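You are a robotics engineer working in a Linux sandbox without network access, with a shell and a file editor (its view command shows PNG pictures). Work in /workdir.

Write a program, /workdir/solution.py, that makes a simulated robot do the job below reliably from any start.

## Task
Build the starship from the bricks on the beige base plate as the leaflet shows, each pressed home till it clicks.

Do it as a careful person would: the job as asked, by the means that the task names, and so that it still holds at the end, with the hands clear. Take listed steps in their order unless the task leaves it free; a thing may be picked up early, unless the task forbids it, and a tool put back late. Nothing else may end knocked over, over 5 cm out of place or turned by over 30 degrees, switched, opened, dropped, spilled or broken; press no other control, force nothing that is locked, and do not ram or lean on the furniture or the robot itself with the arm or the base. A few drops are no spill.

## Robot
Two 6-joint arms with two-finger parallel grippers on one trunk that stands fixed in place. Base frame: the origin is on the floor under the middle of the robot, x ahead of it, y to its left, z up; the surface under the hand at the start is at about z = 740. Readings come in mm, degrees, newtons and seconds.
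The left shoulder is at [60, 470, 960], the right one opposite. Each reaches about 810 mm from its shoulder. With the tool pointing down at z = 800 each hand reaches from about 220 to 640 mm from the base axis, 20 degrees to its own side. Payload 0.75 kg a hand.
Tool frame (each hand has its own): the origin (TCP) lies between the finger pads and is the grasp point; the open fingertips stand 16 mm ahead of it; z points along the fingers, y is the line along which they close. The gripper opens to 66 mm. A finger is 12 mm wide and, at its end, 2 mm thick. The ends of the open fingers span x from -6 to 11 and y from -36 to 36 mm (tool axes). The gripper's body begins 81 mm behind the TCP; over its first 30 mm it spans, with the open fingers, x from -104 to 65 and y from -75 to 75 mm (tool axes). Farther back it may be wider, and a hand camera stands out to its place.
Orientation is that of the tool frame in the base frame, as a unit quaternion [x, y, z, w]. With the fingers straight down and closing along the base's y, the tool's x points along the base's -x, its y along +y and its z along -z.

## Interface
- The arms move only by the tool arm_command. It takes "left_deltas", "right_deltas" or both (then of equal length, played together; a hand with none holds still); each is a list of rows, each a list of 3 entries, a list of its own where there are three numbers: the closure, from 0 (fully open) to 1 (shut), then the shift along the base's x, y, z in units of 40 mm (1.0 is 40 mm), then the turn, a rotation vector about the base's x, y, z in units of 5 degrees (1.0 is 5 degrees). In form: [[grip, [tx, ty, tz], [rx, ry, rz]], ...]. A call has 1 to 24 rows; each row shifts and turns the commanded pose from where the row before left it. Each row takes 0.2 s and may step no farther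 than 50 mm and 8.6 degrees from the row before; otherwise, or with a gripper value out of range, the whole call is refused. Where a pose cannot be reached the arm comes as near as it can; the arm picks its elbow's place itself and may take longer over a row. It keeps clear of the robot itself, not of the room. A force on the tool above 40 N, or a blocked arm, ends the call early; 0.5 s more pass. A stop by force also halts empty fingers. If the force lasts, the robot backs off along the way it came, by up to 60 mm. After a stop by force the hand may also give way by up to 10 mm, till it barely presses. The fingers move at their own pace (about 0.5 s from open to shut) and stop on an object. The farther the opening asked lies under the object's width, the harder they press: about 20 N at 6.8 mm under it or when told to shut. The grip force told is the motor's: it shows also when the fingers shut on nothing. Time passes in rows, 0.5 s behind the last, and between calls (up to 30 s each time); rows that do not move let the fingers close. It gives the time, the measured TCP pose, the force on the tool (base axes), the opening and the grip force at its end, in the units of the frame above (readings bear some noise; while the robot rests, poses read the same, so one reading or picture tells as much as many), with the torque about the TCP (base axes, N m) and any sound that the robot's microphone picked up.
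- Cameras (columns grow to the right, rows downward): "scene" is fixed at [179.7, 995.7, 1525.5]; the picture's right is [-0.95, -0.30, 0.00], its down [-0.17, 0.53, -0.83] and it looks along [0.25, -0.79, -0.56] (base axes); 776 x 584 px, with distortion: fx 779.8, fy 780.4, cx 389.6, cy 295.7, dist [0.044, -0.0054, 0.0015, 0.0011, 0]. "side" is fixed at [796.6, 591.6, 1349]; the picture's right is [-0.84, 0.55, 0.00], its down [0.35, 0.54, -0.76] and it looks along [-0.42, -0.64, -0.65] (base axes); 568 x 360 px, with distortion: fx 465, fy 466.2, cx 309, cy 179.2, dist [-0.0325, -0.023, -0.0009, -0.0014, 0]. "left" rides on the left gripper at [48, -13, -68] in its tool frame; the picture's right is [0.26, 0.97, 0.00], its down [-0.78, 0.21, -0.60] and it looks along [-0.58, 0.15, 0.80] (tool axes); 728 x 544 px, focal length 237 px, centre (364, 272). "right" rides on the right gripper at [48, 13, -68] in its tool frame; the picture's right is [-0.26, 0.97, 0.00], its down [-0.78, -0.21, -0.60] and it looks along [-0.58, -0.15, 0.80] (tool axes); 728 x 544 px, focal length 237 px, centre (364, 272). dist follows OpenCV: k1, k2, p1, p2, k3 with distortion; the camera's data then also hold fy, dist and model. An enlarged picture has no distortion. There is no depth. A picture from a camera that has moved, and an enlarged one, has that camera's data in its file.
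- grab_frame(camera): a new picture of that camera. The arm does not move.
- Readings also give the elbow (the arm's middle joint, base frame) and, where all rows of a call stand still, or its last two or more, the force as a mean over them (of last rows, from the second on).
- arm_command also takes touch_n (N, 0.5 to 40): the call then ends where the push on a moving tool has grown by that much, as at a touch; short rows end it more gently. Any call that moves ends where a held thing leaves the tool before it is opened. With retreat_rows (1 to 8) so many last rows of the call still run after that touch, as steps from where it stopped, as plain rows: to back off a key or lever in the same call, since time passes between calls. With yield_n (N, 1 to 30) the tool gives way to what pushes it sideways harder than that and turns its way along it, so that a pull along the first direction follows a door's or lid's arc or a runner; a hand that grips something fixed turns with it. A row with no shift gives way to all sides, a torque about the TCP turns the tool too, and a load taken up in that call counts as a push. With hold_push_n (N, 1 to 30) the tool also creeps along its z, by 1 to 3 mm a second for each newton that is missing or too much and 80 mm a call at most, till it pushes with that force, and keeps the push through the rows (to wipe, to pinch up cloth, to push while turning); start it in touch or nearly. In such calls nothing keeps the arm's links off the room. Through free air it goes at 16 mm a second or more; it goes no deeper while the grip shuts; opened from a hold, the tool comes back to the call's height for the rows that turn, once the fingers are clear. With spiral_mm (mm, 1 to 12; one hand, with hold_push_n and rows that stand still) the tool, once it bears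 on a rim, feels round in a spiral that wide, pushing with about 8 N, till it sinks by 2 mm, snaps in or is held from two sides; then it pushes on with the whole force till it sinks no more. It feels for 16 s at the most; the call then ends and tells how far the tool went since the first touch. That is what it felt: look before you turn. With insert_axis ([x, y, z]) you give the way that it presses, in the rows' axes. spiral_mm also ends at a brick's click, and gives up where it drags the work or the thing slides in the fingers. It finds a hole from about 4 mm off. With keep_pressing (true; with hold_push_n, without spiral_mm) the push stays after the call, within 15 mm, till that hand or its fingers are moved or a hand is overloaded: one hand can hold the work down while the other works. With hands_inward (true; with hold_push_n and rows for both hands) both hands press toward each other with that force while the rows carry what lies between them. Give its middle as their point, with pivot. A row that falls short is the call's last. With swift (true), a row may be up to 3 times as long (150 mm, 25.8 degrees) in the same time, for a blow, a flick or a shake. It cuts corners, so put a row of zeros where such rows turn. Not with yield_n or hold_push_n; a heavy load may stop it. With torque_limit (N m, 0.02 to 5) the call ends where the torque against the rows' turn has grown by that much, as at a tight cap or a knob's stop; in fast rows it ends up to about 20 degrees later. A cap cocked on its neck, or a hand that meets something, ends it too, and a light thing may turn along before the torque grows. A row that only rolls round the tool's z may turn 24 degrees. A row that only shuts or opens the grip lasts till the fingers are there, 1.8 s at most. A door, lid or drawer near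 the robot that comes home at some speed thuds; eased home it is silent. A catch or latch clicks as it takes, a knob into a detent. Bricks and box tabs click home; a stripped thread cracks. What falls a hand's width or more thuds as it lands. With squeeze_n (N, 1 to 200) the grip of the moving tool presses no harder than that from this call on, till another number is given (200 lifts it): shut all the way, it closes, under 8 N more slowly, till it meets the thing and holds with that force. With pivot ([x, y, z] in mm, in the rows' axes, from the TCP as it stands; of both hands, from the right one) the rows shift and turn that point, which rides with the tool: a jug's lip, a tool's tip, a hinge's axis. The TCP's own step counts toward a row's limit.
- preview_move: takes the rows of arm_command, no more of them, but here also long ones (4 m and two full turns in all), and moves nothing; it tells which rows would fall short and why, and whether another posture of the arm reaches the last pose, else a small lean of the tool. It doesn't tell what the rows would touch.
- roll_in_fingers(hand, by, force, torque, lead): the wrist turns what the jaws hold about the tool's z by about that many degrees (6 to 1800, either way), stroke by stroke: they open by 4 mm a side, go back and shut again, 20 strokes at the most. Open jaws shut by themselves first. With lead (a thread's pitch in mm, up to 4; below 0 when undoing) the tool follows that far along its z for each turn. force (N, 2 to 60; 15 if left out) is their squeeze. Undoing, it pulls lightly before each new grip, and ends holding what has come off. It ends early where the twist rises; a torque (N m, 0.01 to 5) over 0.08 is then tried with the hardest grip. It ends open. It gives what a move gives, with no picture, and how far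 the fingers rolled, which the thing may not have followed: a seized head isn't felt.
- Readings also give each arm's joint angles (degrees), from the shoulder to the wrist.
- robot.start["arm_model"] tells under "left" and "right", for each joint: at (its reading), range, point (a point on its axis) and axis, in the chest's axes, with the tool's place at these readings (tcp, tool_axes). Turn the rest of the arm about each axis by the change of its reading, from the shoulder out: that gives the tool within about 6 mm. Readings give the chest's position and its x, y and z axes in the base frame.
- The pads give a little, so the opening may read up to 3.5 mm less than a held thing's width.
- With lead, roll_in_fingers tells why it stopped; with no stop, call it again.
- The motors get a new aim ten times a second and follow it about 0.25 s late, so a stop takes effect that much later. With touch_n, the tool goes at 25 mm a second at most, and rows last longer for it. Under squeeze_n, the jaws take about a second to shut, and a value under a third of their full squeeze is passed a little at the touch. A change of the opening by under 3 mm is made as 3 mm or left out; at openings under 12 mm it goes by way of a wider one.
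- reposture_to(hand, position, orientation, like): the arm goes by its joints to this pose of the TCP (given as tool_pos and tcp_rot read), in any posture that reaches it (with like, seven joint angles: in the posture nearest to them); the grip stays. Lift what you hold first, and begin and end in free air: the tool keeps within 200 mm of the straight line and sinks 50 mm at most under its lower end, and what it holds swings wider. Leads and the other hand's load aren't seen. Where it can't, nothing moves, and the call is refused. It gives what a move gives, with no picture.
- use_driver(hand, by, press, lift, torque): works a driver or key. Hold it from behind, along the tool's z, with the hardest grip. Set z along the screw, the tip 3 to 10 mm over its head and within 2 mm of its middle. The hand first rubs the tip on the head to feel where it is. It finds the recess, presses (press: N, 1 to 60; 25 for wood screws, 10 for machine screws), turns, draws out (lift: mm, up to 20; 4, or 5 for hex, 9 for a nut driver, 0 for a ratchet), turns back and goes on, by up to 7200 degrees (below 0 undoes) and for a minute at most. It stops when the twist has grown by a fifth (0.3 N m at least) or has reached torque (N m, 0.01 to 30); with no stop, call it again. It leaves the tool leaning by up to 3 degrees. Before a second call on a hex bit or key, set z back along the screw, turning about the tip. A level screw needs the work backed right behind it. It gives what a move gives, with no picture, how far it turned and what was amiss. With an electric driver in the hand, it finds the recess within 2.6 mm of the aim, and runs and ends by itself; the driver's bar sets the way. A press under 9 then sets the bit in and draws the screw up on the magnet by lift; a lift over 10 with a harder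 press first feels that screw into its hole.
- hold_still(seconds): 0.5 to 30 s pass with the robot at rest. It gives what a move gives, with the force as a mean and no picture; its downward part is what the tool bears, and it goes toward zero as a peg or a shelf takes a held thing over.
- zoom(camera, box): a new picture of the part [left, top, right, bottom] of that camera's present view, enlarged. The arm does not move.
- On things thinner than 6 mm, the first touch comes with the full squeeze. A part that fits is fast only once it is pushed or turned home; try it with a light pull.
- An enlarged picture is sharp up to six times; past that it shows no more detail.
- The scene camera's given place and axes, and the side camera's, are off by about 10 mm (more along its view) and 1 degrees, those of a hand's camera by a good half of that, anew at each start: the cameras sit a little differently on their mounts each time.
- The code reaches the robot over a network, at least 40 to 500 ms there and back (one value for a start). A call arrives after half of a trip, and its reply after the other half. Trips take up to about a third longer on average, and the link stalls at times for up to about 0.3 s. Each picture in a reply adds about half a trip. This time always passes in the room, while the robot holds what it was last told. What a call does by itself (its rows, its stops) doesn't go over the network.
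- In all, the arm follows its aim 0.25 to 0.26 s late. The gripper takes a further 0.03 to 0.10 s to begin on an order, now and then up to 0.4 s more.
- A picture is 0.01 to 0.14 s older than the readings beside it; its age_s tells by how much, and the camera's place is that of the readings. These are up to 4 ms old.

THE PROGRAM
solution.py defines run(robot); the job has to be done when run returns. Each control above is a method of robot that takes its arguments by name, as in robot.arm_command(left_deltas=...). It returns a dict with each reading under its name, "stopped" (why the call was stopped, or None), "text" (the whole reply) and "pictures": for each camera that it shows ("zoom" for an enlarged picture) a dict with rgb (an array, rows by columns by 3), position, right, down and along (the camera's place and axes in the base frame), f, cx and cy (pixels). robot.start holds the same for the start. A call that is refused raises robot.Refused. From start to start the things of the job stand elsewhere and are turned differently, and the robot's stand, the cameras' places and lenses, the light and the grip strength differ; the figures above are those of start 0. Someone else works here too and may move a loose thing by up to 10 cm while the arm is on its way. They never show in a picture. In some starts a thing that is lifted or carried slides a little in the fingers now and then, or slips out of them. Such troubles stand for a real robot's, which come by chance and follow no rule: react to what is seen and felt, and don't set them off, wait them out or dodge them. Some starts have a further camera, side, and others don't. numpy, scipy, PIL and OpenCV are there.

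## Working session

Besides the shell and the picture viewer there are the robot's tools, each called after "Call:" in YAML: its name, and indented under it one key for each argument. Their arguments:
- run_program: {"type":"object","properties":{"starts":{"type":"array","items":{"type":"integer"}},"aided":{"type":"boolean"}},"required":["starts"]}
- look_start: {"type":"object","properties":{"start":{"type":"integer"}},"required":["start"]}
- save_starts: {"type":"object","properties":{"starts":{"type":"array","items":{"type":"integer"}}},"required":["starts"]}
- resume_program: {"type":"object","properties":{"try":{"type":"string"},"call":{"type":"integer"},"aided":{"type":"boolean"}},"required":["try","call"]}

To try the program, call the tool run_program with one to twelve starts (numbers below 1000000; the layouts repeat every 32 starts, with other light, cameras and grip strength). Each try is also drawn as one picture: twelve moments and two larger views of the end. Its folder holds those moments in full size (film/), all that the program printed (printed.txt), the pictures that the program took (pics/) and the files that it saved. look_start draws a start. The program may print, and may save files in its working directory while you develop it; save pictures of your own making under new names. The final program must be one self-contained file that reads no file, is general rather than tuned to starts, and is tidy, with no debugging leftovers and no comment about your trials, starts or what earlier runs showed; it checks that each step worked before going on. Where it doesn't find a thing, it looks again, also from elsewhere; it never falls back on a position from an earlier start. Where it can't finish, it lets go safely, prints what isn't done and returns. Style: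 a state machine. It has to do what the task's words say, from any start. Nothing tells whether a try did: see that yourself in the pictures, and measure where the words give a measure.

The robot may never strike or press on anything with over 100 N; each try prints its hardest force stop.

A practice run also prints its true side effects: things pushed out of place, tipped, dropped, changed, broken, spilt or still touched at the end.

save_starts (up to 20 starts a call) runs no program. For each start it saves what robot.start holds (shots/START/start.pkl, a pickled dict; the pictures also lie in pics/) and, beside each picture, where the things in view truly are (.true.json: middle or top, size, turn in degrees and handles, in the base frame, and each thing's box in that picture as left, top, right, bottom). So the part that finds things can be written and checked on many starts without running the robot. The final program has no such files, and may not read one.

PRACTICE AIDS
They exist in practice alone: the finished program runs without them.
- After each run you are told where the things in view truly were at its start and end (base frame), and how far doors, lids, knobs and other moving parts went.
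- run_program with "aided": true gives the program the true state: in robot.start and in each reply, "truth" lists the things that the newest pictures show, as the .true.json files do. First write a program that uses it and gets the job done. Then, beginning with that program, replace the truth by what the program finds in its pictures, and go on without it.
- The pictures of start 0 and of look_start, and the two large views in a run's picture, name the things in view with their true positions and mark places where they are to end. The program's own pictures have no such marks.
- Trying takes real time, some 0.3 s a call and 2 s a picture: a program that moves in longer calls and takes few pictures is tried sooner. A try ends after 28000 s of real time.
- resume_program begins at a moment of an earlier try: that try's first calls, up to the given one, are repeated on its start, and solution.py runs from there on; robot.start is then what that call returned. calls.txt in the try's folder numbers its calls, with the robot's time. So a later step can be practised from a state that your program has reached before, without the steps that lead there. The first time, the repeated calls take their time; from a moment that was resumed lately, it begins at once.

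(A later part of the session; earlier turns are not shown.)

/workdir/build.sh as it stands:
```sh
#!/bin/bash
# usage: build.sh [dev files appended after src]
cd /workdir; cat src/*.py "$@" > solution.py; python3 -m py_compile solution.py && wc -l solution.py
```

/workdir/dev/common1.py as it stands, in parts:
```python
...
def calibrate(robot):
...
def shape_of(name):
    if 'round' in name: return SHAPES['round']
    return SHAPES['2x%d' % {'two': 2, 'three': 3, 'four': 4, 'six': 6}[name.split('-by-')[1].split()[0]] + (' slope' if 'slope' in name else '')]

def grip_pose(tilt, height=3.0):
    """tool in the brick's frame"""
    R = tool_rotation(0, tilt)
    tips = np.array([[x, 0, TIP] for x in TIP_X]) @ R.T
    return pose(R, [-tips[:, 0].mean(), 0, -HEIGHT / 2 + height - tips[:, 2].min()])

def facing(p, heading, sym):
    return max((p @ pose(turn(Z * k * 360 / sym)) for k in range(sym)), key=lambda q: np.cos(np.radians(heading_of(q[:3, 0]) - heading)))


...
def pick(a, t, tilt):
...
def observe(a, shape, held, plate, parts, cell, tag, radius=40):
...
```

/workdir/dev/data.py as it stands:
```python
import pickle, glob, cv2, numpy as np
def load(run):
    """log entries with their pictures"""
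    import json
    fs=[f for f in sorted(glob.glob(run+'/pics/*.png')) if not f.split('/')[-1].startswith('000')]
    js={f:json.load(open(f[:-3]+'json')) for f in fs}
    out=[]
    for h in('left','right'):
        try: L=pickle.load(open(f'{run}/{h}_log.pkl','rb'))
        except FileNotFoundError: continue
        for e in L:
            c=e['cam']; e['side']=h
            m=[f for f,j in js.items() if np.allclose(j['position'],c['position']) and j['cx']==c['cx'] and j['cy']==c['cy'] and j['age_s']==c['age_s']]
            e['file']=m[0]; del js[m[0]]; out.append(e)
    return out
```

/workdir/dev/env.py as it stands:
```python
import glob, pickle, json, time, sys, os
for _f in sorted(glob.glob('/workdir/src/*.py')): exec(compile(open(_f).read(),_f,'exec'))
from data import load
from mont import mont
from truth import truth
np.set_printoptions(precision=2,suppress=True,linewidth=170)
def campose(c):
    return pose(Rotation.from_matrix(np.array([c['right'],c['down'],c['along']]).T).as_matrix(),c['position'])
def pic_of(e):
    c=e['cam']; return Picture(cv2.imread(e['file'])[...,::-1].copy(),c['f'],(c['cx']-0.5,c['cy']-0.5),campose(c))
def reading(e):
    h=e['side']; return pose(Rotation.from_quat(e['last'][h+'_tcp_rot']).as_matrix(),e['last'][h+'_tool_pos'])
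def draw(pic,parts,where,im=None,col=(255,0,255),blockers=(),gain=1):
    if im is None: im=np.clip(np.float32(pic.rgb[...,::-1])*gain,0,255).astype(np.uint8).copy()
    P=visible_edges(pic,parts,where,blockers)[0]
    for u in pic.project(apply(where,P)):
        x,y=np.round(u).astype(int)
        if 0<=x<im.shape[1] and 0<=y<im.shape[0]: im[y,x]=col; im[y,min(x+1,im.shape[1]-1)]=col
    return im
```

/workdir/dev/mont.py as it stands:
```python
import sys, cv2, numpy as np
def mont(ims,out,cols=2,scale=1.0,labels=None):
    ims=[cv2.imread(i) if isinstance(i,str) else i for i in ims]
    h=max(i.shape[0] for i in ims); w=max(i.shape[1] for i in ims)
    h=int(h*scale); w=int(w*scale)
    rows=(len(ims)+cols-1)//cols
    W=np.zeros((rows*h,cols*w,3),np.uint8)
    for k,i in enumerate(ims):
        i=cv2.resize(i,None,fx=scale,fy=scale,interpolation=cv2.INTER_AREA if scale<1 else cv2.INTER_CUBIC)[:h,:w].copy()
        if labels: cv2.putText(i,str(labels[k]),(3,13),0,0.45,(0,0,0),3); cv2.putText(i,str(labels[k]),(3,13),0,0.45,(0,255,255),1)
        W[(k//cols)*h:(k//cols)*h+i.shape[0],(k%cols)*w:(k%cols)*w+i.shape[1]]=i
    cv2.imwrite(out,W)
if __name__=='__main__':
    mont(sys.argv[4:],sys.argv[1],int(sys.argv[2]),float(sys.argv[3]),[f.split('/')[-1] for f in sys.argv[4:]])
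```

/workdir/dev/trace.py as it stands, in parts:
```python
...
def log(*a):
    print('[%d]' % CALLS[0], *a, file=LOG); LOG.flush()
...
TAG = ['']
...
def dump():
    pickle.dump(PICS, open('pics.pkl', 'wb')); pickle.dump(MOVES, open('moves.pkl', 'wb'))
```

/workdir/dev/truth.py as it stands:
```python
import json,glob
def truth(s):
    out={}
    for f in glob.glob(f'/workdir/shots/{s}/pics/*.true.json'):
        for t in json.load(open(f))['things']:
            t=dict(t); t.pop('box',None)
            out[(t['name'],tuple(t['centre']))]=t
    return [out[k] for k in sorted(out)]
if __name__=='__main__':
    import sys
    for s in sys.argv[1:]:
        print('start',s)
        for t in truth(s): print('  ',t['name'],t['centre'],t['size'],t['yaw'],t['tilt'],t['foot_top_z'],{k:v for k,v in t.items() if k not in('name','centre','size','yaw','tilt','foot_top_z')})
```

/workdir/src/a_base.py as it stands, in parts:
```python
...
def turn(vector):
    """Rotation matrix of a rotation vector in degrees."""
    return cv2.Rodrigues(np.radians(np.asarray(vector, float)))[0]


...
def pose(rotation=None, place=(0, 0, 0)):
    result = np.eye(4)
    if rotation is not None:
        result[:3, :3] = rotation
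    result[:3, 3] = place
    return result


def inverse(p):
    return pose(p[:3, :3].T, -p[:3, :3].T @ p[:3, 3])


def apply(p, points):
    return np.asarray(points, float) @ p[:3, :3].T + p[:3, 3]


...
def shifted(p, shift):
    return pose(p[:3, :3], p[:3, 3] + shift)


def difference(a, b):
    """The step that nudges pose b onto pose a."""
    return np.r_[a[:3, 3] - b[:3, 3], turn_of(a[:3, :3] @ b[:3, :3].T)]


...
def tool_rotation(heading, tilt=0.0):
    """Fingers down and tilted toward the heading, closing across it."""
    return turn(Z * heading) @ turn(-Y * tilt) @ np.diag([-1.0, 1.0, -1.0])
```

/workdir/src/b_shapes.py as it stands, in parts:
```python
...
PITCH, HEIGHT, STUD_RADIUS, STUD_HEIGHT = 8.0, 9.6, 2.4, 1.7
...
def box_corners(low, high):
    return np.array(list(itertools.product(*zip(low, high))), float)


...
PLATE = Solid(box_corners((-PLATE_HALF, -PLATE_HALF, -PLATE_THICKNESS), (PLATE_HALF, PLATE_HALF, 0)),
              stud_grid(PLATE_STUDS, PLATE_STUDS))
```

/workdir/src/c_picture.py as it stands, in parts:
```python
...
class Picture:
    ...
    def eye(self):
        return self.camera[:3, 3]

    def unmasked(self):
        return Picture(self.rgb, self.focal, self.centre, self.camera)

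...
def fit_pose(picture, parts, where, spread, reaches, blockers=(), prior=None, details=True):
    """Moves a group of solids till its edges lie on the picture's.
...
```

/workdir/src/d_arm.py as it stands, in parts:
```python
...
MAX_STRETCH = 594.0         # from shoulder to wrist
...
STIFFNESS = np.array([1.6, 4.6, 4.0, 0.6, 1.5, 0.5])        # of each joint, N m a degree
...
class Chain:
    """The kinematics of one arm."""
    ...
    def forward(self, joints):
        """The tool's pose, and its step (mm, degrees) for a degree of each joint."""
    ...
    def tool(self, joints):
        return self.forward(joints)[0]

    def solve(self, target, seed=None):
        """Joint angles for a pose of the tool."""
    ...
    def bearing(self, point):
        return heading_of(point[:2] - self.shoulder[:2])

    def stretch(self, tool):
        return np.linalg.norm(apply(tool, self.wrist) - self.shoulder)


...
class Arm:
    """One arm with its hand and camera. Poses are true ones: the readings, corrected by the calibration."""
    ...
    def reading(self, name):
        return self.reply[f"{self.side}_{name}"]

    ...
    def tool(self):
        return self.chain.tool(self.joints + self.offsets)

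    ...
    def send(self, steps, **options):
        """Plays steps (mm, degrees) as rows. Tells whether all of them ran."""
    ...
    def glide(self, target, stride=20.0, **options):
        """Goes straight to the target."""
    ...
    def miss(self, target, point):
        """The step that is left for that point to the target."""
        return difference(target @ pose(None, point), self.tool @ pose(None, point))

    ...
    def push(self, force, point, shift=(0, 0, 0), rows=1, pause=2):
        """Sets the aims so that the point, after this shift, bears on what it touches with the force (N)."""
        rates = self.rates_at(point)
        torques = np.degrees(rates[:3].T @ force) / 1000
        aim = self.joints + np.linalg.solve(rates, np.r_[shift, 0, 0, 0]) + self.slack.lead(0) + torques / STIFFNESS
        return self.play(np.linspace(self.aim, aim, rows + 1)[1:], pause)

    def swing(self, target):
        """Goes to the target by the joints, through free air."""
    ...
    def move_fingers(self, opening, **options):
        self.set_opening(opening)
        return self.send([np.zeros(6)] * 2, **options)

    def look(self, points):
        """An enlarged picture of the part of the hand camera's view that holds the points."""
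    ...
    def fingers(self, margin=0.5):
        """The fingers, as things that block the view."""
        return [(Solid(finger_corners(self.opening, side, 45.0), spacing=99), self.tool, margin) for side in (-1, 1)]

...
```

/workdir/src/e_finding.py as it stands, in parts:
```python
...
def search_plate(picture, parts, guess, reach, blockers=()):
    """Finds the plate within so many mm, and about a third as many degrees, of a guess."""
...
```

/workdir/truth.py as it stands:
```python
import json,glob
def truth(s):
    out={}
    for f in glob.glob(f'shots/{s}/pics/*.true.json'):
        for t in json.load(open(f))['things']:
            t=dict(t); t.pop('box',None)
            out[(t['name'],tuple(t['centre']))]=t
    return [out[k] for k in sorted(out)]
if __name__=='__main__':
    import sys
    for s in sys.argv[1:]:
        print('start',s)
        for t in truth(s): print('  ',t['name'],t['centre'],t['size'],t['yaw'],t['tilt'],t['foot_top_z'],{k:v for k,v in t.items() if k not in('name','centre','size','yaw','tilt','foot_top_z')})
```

View /tmp/p.png

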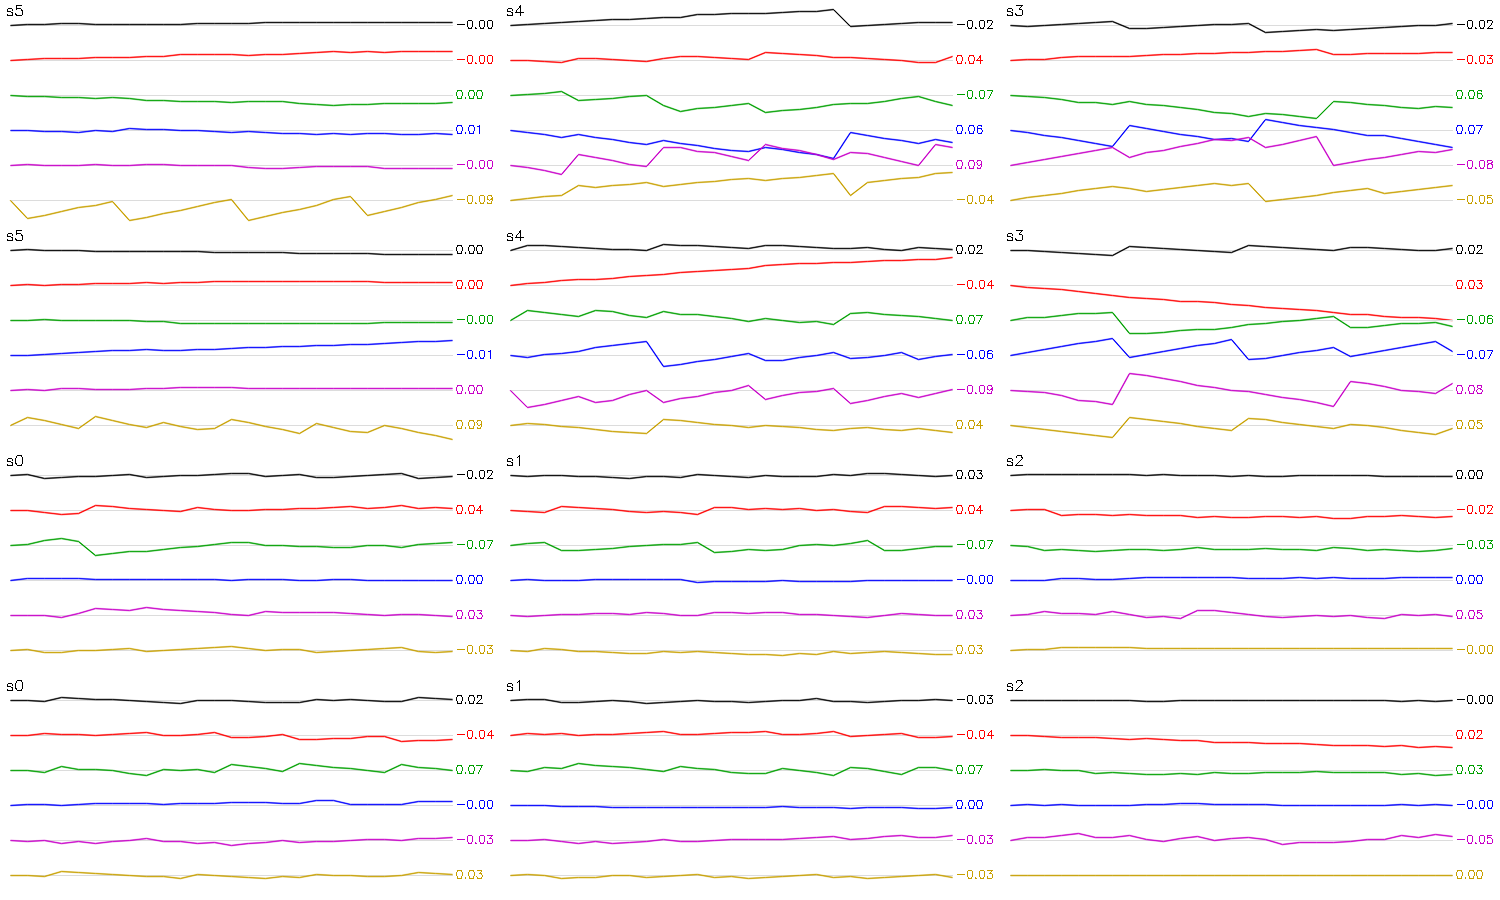

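```bash
cd /workdir/dev; python3 - <<'E'
from env import *
D=pickle.load(open(sorted(glob.glob('../runs/013*/ident.pkl'))[0],'rb'))
c=Chain(pickle.load(open('../shots/6/start.pkl','rb')),'right')
k=1;n=0
while k<len(D):
    blk=D[k:k+27]; k+=27
    T=[pose(Rotation.from_quat(b[6]).as_matrix(),b[5]) for b in blk]
    T=[c.tool(b[2]) for b in blk]
    d=np.array([difference(T[i+1],T[i]) for i in range(26)])
    j=int(blk[1][0][1]); print(blk[1][0], blk[1][1][j], 'total',d.sum(0))
    rows=[j] if j>2 else [0,1,2,4]
    if j>2: rows=[3,4,5]
    for r in rows: print('   ',r,' '.join('%4d'%round(v*100) for v in d[:,r]))
E
```

```text
s5 0.08 total [ 0.68  0.88 -0.8  -0.02 -0.12  2.07]
    3   -5    0    1    0    2    0    1   -1    0    2    0    0    0   -3    1    0    0   -1    3   -1   -3    1    0    1    1   -1
    4   -5   -1    0   -1    6   -3   -1    1    0   -2    0    0   -1   -7   -1    0    0    2    1    0   -2   -2    0    2    1    0
    5   56    0    0    0   -2    1   53    0    0    0    0    0    0   60    0    0    0    0   -8    0   55    0    0   -6   -1    0
s5 -0.08 total [ 0.1   0.11 -0.31  0.18  0.22 -1.96]
    3    2    0   -1    0    5    0    0   -1    0    0    0    2    4    0    0    0    0    4    0    0   -1    5    0    0    0    0
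    4    2    0    3    0    5    0    0    1   -1    0    0    1    3    0    0    1    0    3    0    0   -1    4    0    0    0    0
    5  -27    0   -1    0  -39    0    0    0  -19    0    0  -13  -33    0    0    0    0  -33    0    0   -4  -29    0    0    0    0
s4 0.08 total [ 0.02 -0.38  0.69 -0.3   2.13 -0.47]
    3    0    1    0  -18   -1    1    0    0  -15    1    0   -1    1    4  -19    2   -1    2    1   28    0    0    1    1  -17   -3
    4    0   -1   -1   42   -1   -1   -1    0   37   -1    2    1   -1    2   42   -2    1   -2   -3   58    2   -1    0   -1   42    2
    5    0    0    0  -24   10    0    0    0    9    0    1    0    0   -2    2    0    0    0    1   -6  -27    0    0    0   -8   -1
s4 -0.08 total [-0.69 -0.28 -5.8  -0.41 -1.58  0.23]
    3    8   -1   -3   -1    5    0   -5   -1  -33   -1    1   -1    1   -2    4   -4    1    2    0   -3   -4   -2    0   -3   -1    0
    4  -24    1   -1    1   -2    0    2    0  -54    0   -1    1   -2    4  -35   -1   -1   -2    1  -24    2    0    0  -26    1    0
    5    9    0    1    0   -1    0    1    0    1    0    0    0    0   -1    9    1    0    0    0   -2   -2   -1    0    8    0    0
s3 0.08 total [ 0.89 -0.71 -0.09  1.64 -0.09 -0.21]
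    3    3    0    0    0    1    1   53   -2    2    0    1    1   13    0   52    1    0   -1   33    0    0    6    2    0   -1    0
    4    0    0    0    0   -1   -1   21    1   -2    0   -1   -1   -3    0   18    0    0    1  -34    0    0    0   -2    0    0   -2
    5   -9    0    0    0    0    0  -32   11    0    0    0    0    2    0    2    0    0    0  -10    0    0   14    0    0   -1    1
s3 -0.08 total [ 0.61  1.31  8.8  -1.43 -0.66  0.03]
    3    0    0    1    2    1    3  -49    1    2    2    2    0    2  -39   -2    0    0    1    1  -42    1    1    1   -1    0  -31
    4    1    0   -1   -5   -1   -3  -11   -1   -1   -2   -3    0   -1  -29   -4   -1    1   -1   -1    6    1   -1   -1    1    1   -8
    5    0    0    0    1    0    0   -8    0    0    0    0    0    0    3    1    0    0    0    0    4    1    0    0    0    1   -1
s0 0.3 total [ 7.92 -0.58 -0.6  -0.05  0.03 -0.  ]
    0   10   60   10   21  109    9   10   52    9    9   20    9   12   30   81   20   30   78   21   21   10   30   20   80   11   20
    1   11  -79    0   21   79    9    0  -68    9    9   -9    9   11    0  -39   20   20  -61   20   20    0   20   10  -90   20    0
    2   10    0   10   10    1    0   10   19    0   10 -109   10    1    9   10    0  -10   11  -20  -11    0    0  -30   29  -29    9
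    4    3    0   -1    3   -1   -1   -1    4   -1   -2    9   -2   -3   -2    2   -1   -1   -1    1    0   -1   -2    4   -3    2   -1
s0 -0.3 total [-8.1   0.2   1.    0.1   0.01 -0.03]
    0  -10    0 -129   -9   -1  -29    0  -10  -43   -8  -80  -10  -80   -9  -10    0  -91  -80   -1   -9    0   -9  -91  -90  -11   -1
    1    0    0   31    0    0    1  -10    0  -62    2   60   10  -41   -9    0    0  -52   72   -1  -10    0    1  -41   70   -1   -1
    2    9    0  -59   39   11    0   10   10  -20   11  -30   10    0   10   10   10  -10   20   10   11    0    9   21    0   10   11
    4   -3    0    4   -1   -4    3    0    0   -1    0    0    0    0    1    0   -1    3    4   -2   -7    0   -2    2    8   -1   -1
s1 0.3 total [ 0.1   7.9  -0.3  -0.01 -0.02  0.1 ]
    0    9  -20   69   11  -20   11    0  -40  -19   28  -29   61   10    0  -20    1  -19  -10  -20    9  -59   69    0    9    9  -29
    1    9   31   79   11   19   10   10   40   31   29   40   80   10   10   50   11    1   21   79    9   50   80   10    9    9   51
    2   10   10  -10   10   10   10    0    9  -39   39    9  -19   -1   10   -9   10  -70    9   10   10  -10  -20    1   10   10  -30
    4   -2    0   -3    0    3    0    0    3    3   -7   -4    1   -1   -1    2    1    5   -1   -2   -2    2   -1    3   -2   -2    3
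s1 -0.3 total [-0.   -8.31  0.4  -0.09 -0.01  0.05]
    0    9  -41   62  -21    0    0   10   40   -9  -40   -1   30    0   40  -10  -69    0  -10   59  -50   30    0    0  -49  -11   31
    1  -21  -62  -59  -70  -10    0  -40  -40   -9  -40  -11  -41  -10  -39  -20  -50  -10    0  -50  -79  -50    0    0  -69  -11  -40
    2  -10  -30  -10  -21   10    0   -9   10   10    0   10   11   10    9  -10  -10   11   10   10  -10   11   10   10    0   11   10
    4   -1    5   -5    3    0   -4    2    0    1   -1   -1    0    0   -3    1    6   -1    0   -3    1    0    0    0    1   -1    1
s2 0.3 total [ 0.49  0.39  9.8   0.25 -0.18 -0.08]
    0   11   20    0    9   22  -30    8   10    1   10  -60   11   29   11   19   10  -29    9  -28   11   27   10  -19    9  -19   -1
    1   11   20   19    9    1  -20   18   11   11    0  -59   11   -1   10    0   10   10    9  -19    1    8    0  -19   19  -19   -1
    2   51   79  140   30   40   29   11   30   49   29   31   40   49   40    0   31   50   30   29   40   11   29   20   59   30    1
    4   -3   -3   -8    0   -5    7   -3   -3   -1   -2   15   -2   -5   -6   -2   -2    2    0    2   -1   -2   -2    8   -5    3   -1
s2 -0.3 total [ 0.61  0.21 -4.31  0.23 -0.27 -0.  ]
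    0   -9   -1  -10    0   49    1   -9   37   21  -38  -10   10  -10    0   -1   50   -9  -11   10  -10   -9   -1    0    2   -1   11
    1   -9  -11    0  -10   29    0   -9   38   10   -8    0    0    0    0   -1   20   -9  -11   10  -10   -9   -1  -10    1   -1   11
    2  -10  -20  -10  -10  -10  -10  -10  -10  -20  -12  -20  -20  -20  -20  -20  -30  -20  -20  -10  -39  -20  -10  -21  -10  -20  -10
    4    2    0    1    1  -10   -2    2   -7   -6    6    2   -6    2    1   -3  -11    2    1   -3    3    2   -1    5   -5    4   -6
```

```bash
cd /workdir/dev; python3 - <<'E'
from env import *
D=pickle.load(open(sorted(glob.glob('../runs/013*/ident.pkl'))[0],'rb'))
c=Chain(pickle.load(open('../shots/6/start.pkl','rb')),'right')
k=1;n=0
while k<len(D):
    blk=D[k:k+27]; k+=27; n+=1
    if n not in (1,2,3,5,7): continue
    print(blk[1][0], blk[1][1])
    Q=np.array([b[2] for b in blk]); tau=[]
    for b in blk:
        J=c.forward(b[2])[1].copy(); J[:3]*=180/np.pi/1000
        tau.append(-J.T@b[3])
    tau=np.array(tau)/STIFFNESS
    for j in ([5] if n<3 else [0,2,3,4,5] if n<7 else [0,2]):
        print('  dq',j,' '.join('%4d'%round(v*100) for v in np.diff(Q[:,j])))
        print('  t ',j,' '.join('%4d'%round(v*100) for v in tau[1:,j]))
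E
```

```text
s5 [0.   0.   0.   0.   0.   0.08]
  dq 5  -55    0    0    0   -2    1  -58    0    0    0    0    0    0  -61    0    0    0    0    6    0  -57    0    0    5   -1    0
  t  5    6    1    1    5    9   -3    8   -3   11   11    5    3    9   -5    6    1    6    2    5    4    6    5    5    2    2    1
s5 [-0.   -0.   -0.   -0.   -0.   -0.08]
  dq 5   28    0   -1    0   38    0    0    0   22    0    0   12   33    0    0    0    0   33    0    0    6   27    0    0    0    0
  t  5    0    6    0    7   -1   -1   -7   -1   -2    5    0   10    1    7   -3    6    2    0    0   -7    4    7    4    4   -4    3
s4 [0.   0.   0.   0.   0.08 0.  ]
  dq 0    0    0   -1    0    0    0   -1    0    0    0    3   -1    0   -2   -2    0   -1    0    1  -44    1   -1    1   -1   -1   -3
  t  0  -18  -17    4    6   16   -7    1   17  -22  -24  -15   -2   15   -7  -11   15   -3  -25    9   -7    9  -20    0  -15    4   -7
  dq 2   -5   -4   -1  -30   -5   -4   -1   -5  -30  -21    1   -6   -2   -1  -28   -2   -4   -2    1   -4   -7   -1   -1   -1  -20  -16
  t  2  -40  -38  -27  -63  -53  -51  -47  -34  -47  -55  -43  -56  -39  -51  -45  -55  -49  -41  -37  -53  -23  -26  -18  -13  -45  -44
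  dq 3    0    0    0   13    0    0    0    0   16    0    1    0    0    4   16    0    0    0   -2   69   -1    0    0    0   15   -1
  t  3   -8   -7   19   13   24    2    8   20   -9  -17   -2    8   23    3    4   21    8  -11   23   -2    2  -18   -4  -25   14    9
  dq 4    3    1   -1   57    3    1   -1    3   55   10   -1    5   -1    0   49    0    3    0   -4   27    5   -1    0    0   60    1
  t  4  -67  -67  -37  -83  -79  -89  -71  -60  -85  -98  -74  -92  -63  -74  -75  -88  -73  -70  -62  -76  -40  -42  -37  -32  -77  -69
  dq 5    0    0    0   20  -10    0    0    0  -13    0    1    0    0   -2   -9    0    0    0    1  -59   28    0    0    0    5   -1
  t  5    5    3    8    3    0   -4   -1    2    7   -3    2    1    1    5    4   -5    5    4    6   -1   -3    5    3   -5    2    6
s3 [0.   0.   0.   0.08 0.   0.  ]
  dq 0   -6    0    1    0    0    0  -21   -1    0   -1    0    0   -3    0  -24    1   -1    0   -4    1   -1   -1    0    0   -1    1
  t  0    5   -5  -13   -2  -10    6   13    8    8    5  -20  -14    1    3  -18  -10  -34   -9   -3   -4  -20   12  -29    0  -26   23
  dq 2    3    3   -1    0    5    1   15   -1    3    1    1    0    2    0   15    2    1    2   49    3    1    3    2    3   10    3
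  t  2   39   38   50   41   40   55   61   35   15   36   32   25   39   35   49   42   43   36   41   51   45   37   29   24   56   51
  dq 3    2    0    0    0    0    0   58    1    0    0    0    0    9    0   63    0    0    0    3    0    0    7    0    0    0   -1
  t  3    6   -5    5    5  -11   12   14   20   18   14  -11   -7    7    9  -16    3  -21    1    1   -5  -24   13  -26   -2  -20   20
  dq 4   -2    0   -2    1   -2   -1  -33    4   -3    1   -1    1  -10    1  -33   -1    1    1  -81   -1    1   -4   -2    0  -10   -2
  t  4   79   78   91   77   77   92  106   66   56   79   73   56   78   72   85   84   80   74   85   93   84   77   58   58   96   96
  dq 5    2    0    0    0    0    0  -10  -13    0    0    0    0   -9    0  -51    0    0    0    2    0    0  -18    0    0    0    1
  t  5   -7   -4   14    5    0    1    2   12    7    2    0    5    6    1    7   11    6   10    6    7   -1    1    0   -6    6    7
s0 [0.3 0.  0.  0.  0.  0. ]
  dq 0   -2  -11   -1    0   -1    0   -1  -10    0    0   -3    0    1   -3  -10    0    0  -11    0    0   -1    0   -1  -13    0   -1
  t  0    4  -13   30    1   -2  -11    4  -21  -13   22   19  -11   11  -12    3   10    9    1   -7   10    3  -16  -12   -9   -4   11
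  dq 2   -5    1   -1  -15  -43   -2   -1   -7   -2   -2   -6   -2   -3   -5  -16   -7  -10   -7   -9   -9   -1   -9  -11   -1   -6   -4
  t  2  -51  -49  -43  -49  -43  -52  -46  -48  -38  -45  -51  -51  -50  -49  -54  -52  -47  -54  -54  -39  -40  -55  -53  -41  -51  -56
```

```bash
cd /workdir; cat > dev/exp5.py <<'E'

def run(robot):
    a = Arm(robot, 'right'); D = []
    def rec(tag, step): D.append((tag, np.array(step), a.joints.copy(), np.r_[a.reading('force'), a.reading('ft_torque')], a.reply['time'], a.reading('tool_pos'), a.reading('tcp_rot')))
    def rows(zs, side=(0, 0)):
        r = np.zeros((len(zs), 6)); r[:, 2] = zs; r[0, :2] = side; return r
    for T in (pose(tool_rotation(10, 6), [450, -60, 830]),):
        a.swing(T); a.send(rows([-5] * 3))
        designs = {'A': ([15, 15], [-12, -12, -3, -3]), 'B': ([15, 15], [-13, -13, -2, -2]), 'C': ([15, 15], [-10, -10, -5, -5]),
                   'D': ([15, 15], [-8, -8, -2, -2, -2, -2, -2, -2, -2]), 'E': ([15, 15], [-12, -12] + [-.5] * 12), 'F': ([15, 15], [-15, -15])}
        for name, (up, down) in designs.items():
            for k in range(9):
                a.send(rows(up)); rec('up', 0); a.send(rows(down + [0])); rec(name, [0, 0])
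            for k in range(9):
                s = np.array([[.3, 0], [0, .3], [-.4, .2], [.5, -.5], [-.2, -.2], [1, 0], [0, -1], [-.6, .6], [-.6, .6]][k])
                a.send(rows(up, s)); rec('up', 0); a.send(rows(down + [0])); rec(name + 's', s)
    pickle.dump(D, open('ident.pkl', 'wb'))
E
./build.sh dev/trace.py dev/exp5.py
```

```text
926 solution.py
```

Call:
run_program:
  starts: [6,13]
  aided: true

```text
start 6: the program ran to its end; ended at 324 s after 218 calls; force stops 0; side effects: none; picture: runs/014_start6/film.png
truly, at the start (base frame, mm): beige base plate middle [462.0, -41.0, 751.0], turned -88.0 degrees; dark grey two-by-four brick middle [351.0, 30.0, 755.0], turned 168.0 degrees; dark grey two-by-four brick middle [304.0, -25.0, 746.0], turned 137.0 degrees; white two-by-three sloped brick middle [282.0, -96.0, 746.0], turned -95.0 degrees; white two-by-four brick middle [429.0, -128.0, 755.0], turned 148.0 degrees; white two-by-four brick middle [577.0, -314.0, 755.0], turned 68.0 degrees; red two-by-two sloped brick middle [429.0, 124.0, 755.0], turned -92.0 degrees; red two-by-two sloped brick middle [569.0, -98.0, 755.0], turned 144.0 degrees; grey two-by-six brick middle [500.0, -217.0, 755.0], turned 46.0 degrees; grey two-by-six brick middle [488.0, 145.0, 755.0], turned 2.0 degrees; black two-by-two brick middle [427.0, 171.0, 755.0], turned -90.0 degrees; white two-by-three brick middle [425.0, -338.0, 755.0], turned -131.0 degrees; white two-by-two sloped brick middle [297.0, 237.0, 746.0], turned -52.0 degrees; black round brick middle [446.0, -421.0, 746.0], turned 35.0 degrees; black round brick middle [480.0, 188.0, 755.0], turned 95.0 degrees; red two-by-four brick middle [515.0, 318.0, 746.0],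 turned -69.0 degrees
truly, at the end (base frame, mm): beige base plate middle [462.0, -41.0, 751.0], turned -88.0 degrees; dark grey two-by-four brick middle [351.0, 30.0, 755.0], turned 168.0 degrees; dark grey two-by-four brick middle [304.0, -25.0, 746.0], turned 137.0 degrees; white two-by-three sloped brick middle [282.0, -96.0, 746.0], turned -95.0 degrees; white two-by-four brick middle [429.0, -128.0, 755.0], turned 148.0 degrees; white two-by-four brick middle [577.0, -314.0, 755.0], turned 68.0 degrees; red two-by-two sloped brick middle [429.0, 124.0, 755.0], turned -92.0 degrees; red two-by-two sloped brick middle [569.0, -98.0, 755.0], turned 144.0 degrees; grey two-by-six brick middle [500.0, -217.0, 755.0], turned 46.0 degrees; grey two-by-six brick middle [488.0, 145.0, 755.0], turned 2.0 degrees; black two-by-two brick middle [427.0, 171.0, 755.0], turned -90.0 degrees; white two-by-three brick middle [425.0, -338.0, 755.0], turned -131.0 degrees; white two-by-two sloped brick middle [297.0, 237.0, 746.0], turned -52.0 degrees; black round brick middle [446.0, -421.0, 746.0], turned 35.0 degrees; black round brick middle [480.0, 188.0, 755.0], turned 95.0 degrees; red two-by-four brick middle [515.0, 318.0, 746.0], turned -69.0 degrees

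start 13: the program ran to its end; ended at 356 s after 218 calls; force stops 0; side effects: none; picture: runs/014_start13/film.png
truly, at the start (base frame, mm): beige base plate middle [467.0, -60.0, 751.0], turned -102.0 degrees; dark grey two-by-four brick middle [340.0, -38.0, 755.0], turned -11.0 degrees; dark grey two-by-four brick middle [636.0, 65.0, 746.0], turned 90.0 degrees; white two-by-three sloped brick middle [287.0, -265.0, 746.0], turned -47.0 degrees; white two-by-four brick middle [530.0, -251.0, 755.0], turned 87.0 degrees; white two-by-four brick middle [585.0, -178.0, 755.0], turned 82.0 degrees; red two-by-two sloped brick middle [429.0, 124.0, 755.0], turned -92.0 degrees; red two-by-two sloped brick middle [281.0, -216.0, 746.0], turned -19.0 degrees; grey two-by-six brick middle [303.0, -119.0, 746.0], turned -85.0 degrees; grey two-by-six brick middle [483.0, 120.0, 755.0], turned 87.0 degrees; black two-by-two brick middle [427.0, 171.0, 755.0], turned -90.0 degrees; white two-by-three brick middle [533.0, -307.0, 755.0], turned -31.0 degrees; white two-by-two sloped brick middle [517.0, 160.0, 755.0], turned -99.0 degrees; black round brick middle [324.0, -386.0, 746.0], turned -85.0 degrees; black round brick middle [480.0, 188.0, 755.0], turned 95.0 degrees; red two-by-four brick middle [554.0, 40.0, 755.0], turned -175.0 degrees
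truly, at the end (base frame, mm): beige base plate middle [467.0, -60.0, 751.0], turned -102.0 degrees; dark grey two-by-four brick middle [340.0, -38.0, 755.0], turned -11.0 degrees; dark grey two-by-four brick middle [636.0, 65.0, 746.0], turned 90.0 degrees; white two-by-three sloped brick middle [287.0, -265.0, 746.0], turned -47.0 degrees; white two-by-four brick middle [530.0, -251.0, 755.0], turned 87.0 degrees; white two-by-four brick middle [585.0, -178.0, 755.0], turned 82.0 degrees; red two-by-two sloped brick middle [429.0, 124.0, 755.0], turned -92.0 degrees; red two-by-two sloped brick middle [281.0, -216.0, 746.0], turned -19.0 degrees; grey two-by-six brick middle [303.0, -119.0, 746.0], turned -85.0 degrees; grey two-by-six brick middle [483.0, 120.0, 755.0], turned 87.0 degrees; black two-by-two brick middle [427.0, 171.0, 755.0], turned -90.0 degrees; white two-by-three brick middle [533.0, -307.0, 755.0], turned -31.0 degrees; white two-by-two sloped brick middle [517.0, 160.0, 755.0], turned -99.0 degrees; black round brick middle [324.0, -386.0, 746.0], turned -85.0 degrees; black round brick middle [480.0, 188.0, 755.0], turned 95.0 degrees; red two-by-four brick middle [554.0, 40.0, 755.0], turned -175.0 degrees
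```

```bash
cd /workdir/dev; python3 - <<'E'
from env import *
for s in (6,13):
  D=pickle.load(open(f'../runs/014_start{s}/ident.pkl','rb'))
  c=Chain(pickle.load(open(f'../shots/{s}/start.pkl','rb')),'right')
  for name in 'ABCDEF':
    rs=[d for d in D if d[0] in (name,name+'s')]; ups=[D[i-1] for i,d in enumerate(D) if d[0] in (name,name+'s')]
    P=np.array([(c.tool(d[2])@pose(None,(0,0,18)))[:3,3] for d in rs]); S=np.cumsum([d[1] for d in rs],0)
    U=np.array([c.tool(d[2])[2,3]-c.tool(r[2])[2,3] for d,r in zip(ups,rs)])
    P[:,:2]-=S; P=(P-P[1:].mean(0))@turn(Z*45)
    print(s,name,'lift %.1f'%U.mean(),'sd',P[1:9].std(0),P[9:].std(0))
    for r in range(3): print('     ',' '.join('%4d'%round(v*10) for v in P[:,r]))
E
```

```text
6 A lift 6.3 sd [0.3  0.13 0.55] [0.38 0.54 0.39]
         5    1    3    0   -3   -3   -2    2   -7    4    2    4    9   -3   -2   -1    2   -4
        -4   -1   -2   -3   -3   -2    0   -2    1    2    0   -5    2    0   10    9   -1   -8
         6    0   -4    1    2   -3    1    3  -15    4   -3    1   -1    7    5    3    6   -5
6 B lift 6.3 sd [0.35 0.09 0.53] [0.22 0.58 0.49]
        -4   -2   -5    2    0    6   -2   -4   -4    4    0    2    2    5    0   -2   -2    1
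        -4   -3   -4   -5   -4   -3   -3   -3   -4    2   -3   -5    3    4    9   14    7   -3
        -2   -2    2   -2   -1   11    5   -1   -8    3    1   -8    5    3    2   -5   -7    5
6 C lift 6.3 sd [0.29 0.12 0.63] [0.23 0.56 0.43]
         3    1   -1   -5    1   -7   -1    1    2   -1    1    5    1    3   -3    4    0   -1
        -5   -3   -5   -2   -1   -3   -1   -2   -3    2   -1   -6    3    2    8   13    4   -6
         0    0   -5   -7    3  -18   -2    1    0   -1    0    0   13    1   -1    2    1    6
6 D lift 6.3 sd [0.28 0.09 0.4 ] [0.19 0.45 0.43]
        -3    1   -5    2   -4    1    0   -2    3    2    1    2   -2    2   -2   -1   -1    2
        -3   -3   -2   -2   -2   -1   -1    0    0    1    1   -3    2    1    7    7    2   -8
         0   -2   -7    6   -1   -4    3   -1    4    2    1    7    3    5    2   -4   -8   -1
6 E lift 6.9 sd [0.4  0.1  0.72] [0.41 0.59 0.68]
        -2    2   -1    0   -1    2  -10   -5    2    6    0    5    4   -8    4   -2    0    2
        -5   -3   -4   -4   -4   -2   -2   -1   -2    0    0   -6    4    1   11   13    4   -4
        -1    4   -5   -1   -1    4  -19    1    4    2    0    7   14  -10    1   -5   -2    7
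6 F lift 6.1 sd [0.37 0.1  0.43] [0.5  0.6  0.62]
        -3    1   -5    1   -1   -2    0    4    8   10    5   -1    3   -6   -7   -4   -2   -3
        -3   -1   -3   -2   -1   -3   -1   -1    0    2   -1   -7    1    1   10   10    1   -8
        -1   -3    0   -1   -3   -2   11   -1    2   -8   -7    0   -1   -3   -3   13    5   -5
13 A lift 6.9 sd [0.27 0.08 0.42] [0.23 0.59 0.4 ]
         2    4    2    0   -3   -1   -5    0   -2   -5    3    0    1    1    3    2   -1    1
        -3   -1   -1    0   -1    0   -2   -1   -1    2    0   -6    3    4    9    9   -2  -10
         1   -1   -2    1   -7    5   -6    4    3   -7    4    3   -4    6    0   -1   -2    4
13 B lift 6.9 sd [0.12 0.14 0.42] [0.18 0.54 0.25]
         2   -1    0    2   -1    0    2   -1    1   -1    3   -1    1   -1    0   -4    2    0
        -6   -4   -4   -4   -4   -4   -4   -1    0    1   -1   -4    2    2   11   11    6   -4
         1   -6    1    3    2    0   -6    3    7   -5    1    2    3   -1    1   -1   -2   -4
13 C lift 6.9 sd [0.3  0.11 0.22] [0.24 0.54 0.37]
         3    6    1   -2   -2    0    2    5   -4   -3    0   -2   -2   -2   -3    4    0    2
        -3   -3   -1   -3   -2   -1   -1    1   -2    2   -1   -5    4    2   11    7   -1   -8
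         0    5    0   -2    2    2    5    3    3   -4   -2   -3  -10   -4    0   -4    4    1
13 D lift 6.5 sd [0.21 0.23 0.27] [0.16 0.54 0.29]
        -1    5    1    0   -2    2    0    2   -1   -1    0    0   -4   -1   -2   -2    0    2
        -7   -8   -6   -6   -5   -2   -1   -3   -1    2    1   -4    4    3    9   14    5   -3
         3    3   -4   -2   -1    3   -3   -1    3    1   -1   -4    0    1   -3   -3    6    2
13 E lift 7.6 sd [0.29 0.08 0.26] [0.28 0.52 0.53]
         1    3   -6   -1    0   -1   -3    1    4    0   -2    6    0   -2   -1    1    3   -3
        -2   -1   -1   -1   -3   -2   -1   -2    0    2   -1   -6    1    2    9    9    1   -7
         3    1    2   -2    1    0   -5    4    2   -1    7    6    2   -3   -2   -9    4   -7
13 F lift 6.9 sd [0.4  0.11 0.53] [0.41 0.58 0.44]
        -3    6    4    1   -4    3   -3   -4   -6   -4    1    3   10   -1   -2   -5    0    1
        -5   -5   -4   -2   -5   -4   -5   -2   -2    1    1   -6    0    5   10   15    6   -2
       -14   12    2    0   -6    7    4   -4    0  -10    0   -3    5    6    0   -4   -3   -3
```

```bash
cd /workdir; cat > dev/exp6.py <<'E'

def carry(a, shift, stride=2.0, pause=1):
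    n = max(1, round(np.linalg.norm(shift) / stride))
    a.aim = a.chain.solve(shifted(a.chain.tool(a.aim), shift), a.aim)
    return a.send([np.r_[shift, 0, 0, 0] / n] * n + [np.zeros(6)] * pause)

def watch(a, shape, held, plate, parts, cell, tag):
    TAG[0] = 'place'
    p = a.look(np.vstack([apply(plate @ cell, box_corners([-40, -40, -5], [25, 40, -5])), apply(a.tool @ held, shape.corners * 1.2)]))
    h = fit_pose(p.unmasked(), [(shape, np.eye(4))], a.tool @ held, [3] * 3 + [4] * 3, [2, 1.2, .8, .5, .4, .3], a.fingers())
    new = inverse(a.tool) @ h.pose; block = [(shape, h.pose, 1.0)]
    for d in ([0, 0, 0], [2.5, 0, 0], [-2.5, 0, 0], [0, 2.5, 0], [0, -2.5, 0]):
        f = fit_pose(p, parts, shifted(plate, d), [5] * 3 + [3] * 3, [2, 1.2, .8, .5, .4], block)
        if f.share > .55: break
    else: f = search_plate(p, parts, plate, 12, block)
    p.meta.update(shape=shape.form + str(shape.length), fit=h.pose, plate=f.pose, cell=cell, what=tag)
    rel = inverse(f.pose) @ h.pose; ref = [0, 0, -HEIGHT / 2]; off = apply(rel, ref) - apply(cell, ref)
    RT = turn(-Z * a.chain.bearing(plate[:3, 3])) @ plate[:3, :3]
    log('  %-6s %.2f %.2f' % (tag, h.share, f.share), 'slip %.1f' % np.linalg.norm(difference(new, held)[:3]), 'pl', (RT @ (inverse(plate) @ f.pose)[:3, 3])[:2], 'off', RT @ off, 'rot', difference(rel, cell)[3:], 'Fz', a.reading('force')[2])
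    return new, f.pose, off

def experiment(robot):
    arms, plate = calibrate(robot)
    a = min(arms, key=lambda a: np.linalg.norm(plate[:3, 3] - a.chain.shoulder))
    plate = facing(plate, a.chain.bearing(plate[:3, 3]), 4)
    parts = [(PLATE, np.eye(4))]
    todo = [t for t in a.reply['truth'] if 'base' not in t['name'] and t['tilt'] == 0]
    cells = [(24, -32), (24, 0), (24, 32), (-24, -32), (-24, 0), (-24, 32)]
    n = 0; done = set()
    for t in todo:
        if n >= 5: break
        shape = shape_of(t['name']); spot = np.array(t['centre'], float)
        if shape.length == 6 or t['name'] in done: continue
        cell = pose(None, (cells[n][0] + 4 * (shape.length % 2), cells[n][1], HEIGHT / 2))
        b = facing(pose(turn(Z * t['yaw']), spot), a.chain.bearing(spot), max(2, shape.symmetry))
        tilts = [k for k in range(0, 30, 5) if max(a.chain.stretch(w @ grip_pose(k)) for w in (b, plate @ cell)) < MAX_STRETCH - 12]
        if not tilts or spot[0] > 580: continue
        log('==== tilt', tilts[0]); got = pick(a, t, tilts[0])
        if got is None: a.glide(shifted(a.tool, [0, 0, 60])); continue
        shape, held = got; n += 1; done.add(t['name'])
        if held[0, 0] > 0: cell = cell @ pose(turn(Z * 180))
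        side = 0.25 * turn(Z * (a.chain.bearing(plate[:3, 3]) + 90)) @ X
        goal = lambda lift: shifted(plate @ shifted(cell, [0, 0, 1.7 + lift]) @ inverse(held), side * lift)
        a.swing(goal(90)); a.glide(goal(40))
        held, plate = observe(a, shape, held, plate, parts, cell, 'high', 65)
        RT = turn(-Z * a.chain.bearing(plate[:3, 3]))
        for attempt in range(7):
            point = apply(held, [0, 0, -HEIGHT / 2])
            a.glide(goal(24), stride=6, pause=1)
            m0 = a.miss(goal(24), point)
            carry(a, a.miss(goal(14), point)[:3]); m1 = a.miss(goal(14), point)
            carry(a, a.miss(goal(5), point)[:3]); m2 = a.miss(goal(5), point)
            at = a.tool
            log('  miss', RT @ m0[:3], RT @ m1[:3], RT @ m2[:3], 'rot', m0[3:], m2[3:])
            held, plate, off = watch(a, shape, held, plate, parts, cell, 'hover')
            point = apply(held, [0, 0, -HEIGHT / 2])
            carry(a, apply(goal(-3), point) - apply(at, point))
            held, plate, off = watch(a, shape, held, plate, parts, cell, 'LAND')
            if attempt >= 3 and np.linalg.norm(off[:2]) < 0.35: break
            if attempt == 6: break
            a.push([0, 0, 0], point); a.glide(goal(32), learn=False, stride=6, pause=0)
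            held, plate, off = watch(a, shape, held, plate, parts, cell, 'top')
        for F in (10, 14, 18, 22, 26, 30, 34):
            if np.linalg.norm(off[:2]) > 0.5: break
            a.push([0, 0, -F], point); click = 'click' in a.reply['text']
            old = held
            held, plate, off = watch(a, shape, held, plate, parts, cell, 'push%d' % F)
            if click or np.linalg.norm(difference(old, held)[:3]) > 1: break
        where = a.tool @ held
        a.push([0, 0, 0], point); a.move_fingers(26)
        a.glide(shifted(a.tool, [0, 0, 40]), learn=False)
        TAG[0] = 'after'; p = a.look(apply(plate @ cell, box_corners([-35, -35, -5], [35, 35, 5])))
        f = fit_pose(p, [(shape, np.eye(4))], where, [3] * 3 + [4] * 3, [2, 1.2, .8, .5, .4, .3])
        g = search_plate(p, parts, plate, 12, [(shape, f.pose, 1.0)]); plate = g.pose
        p.meta.update(shape=shape.form + str(shape.length), fit=f.pose, plate=plate)
        log('  after %.2f %.2f' % (f.share, g.share), difference(inverse(plate) @ f.pose, cell))
        parts.append((shape, cell))
        a.send([[0, 0, 30, 0, 0, 0]] * 2)
E
./build.sh dev/trace.py dev/common1.py dev/exp6.py
```

```text
1089 solution.py
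```

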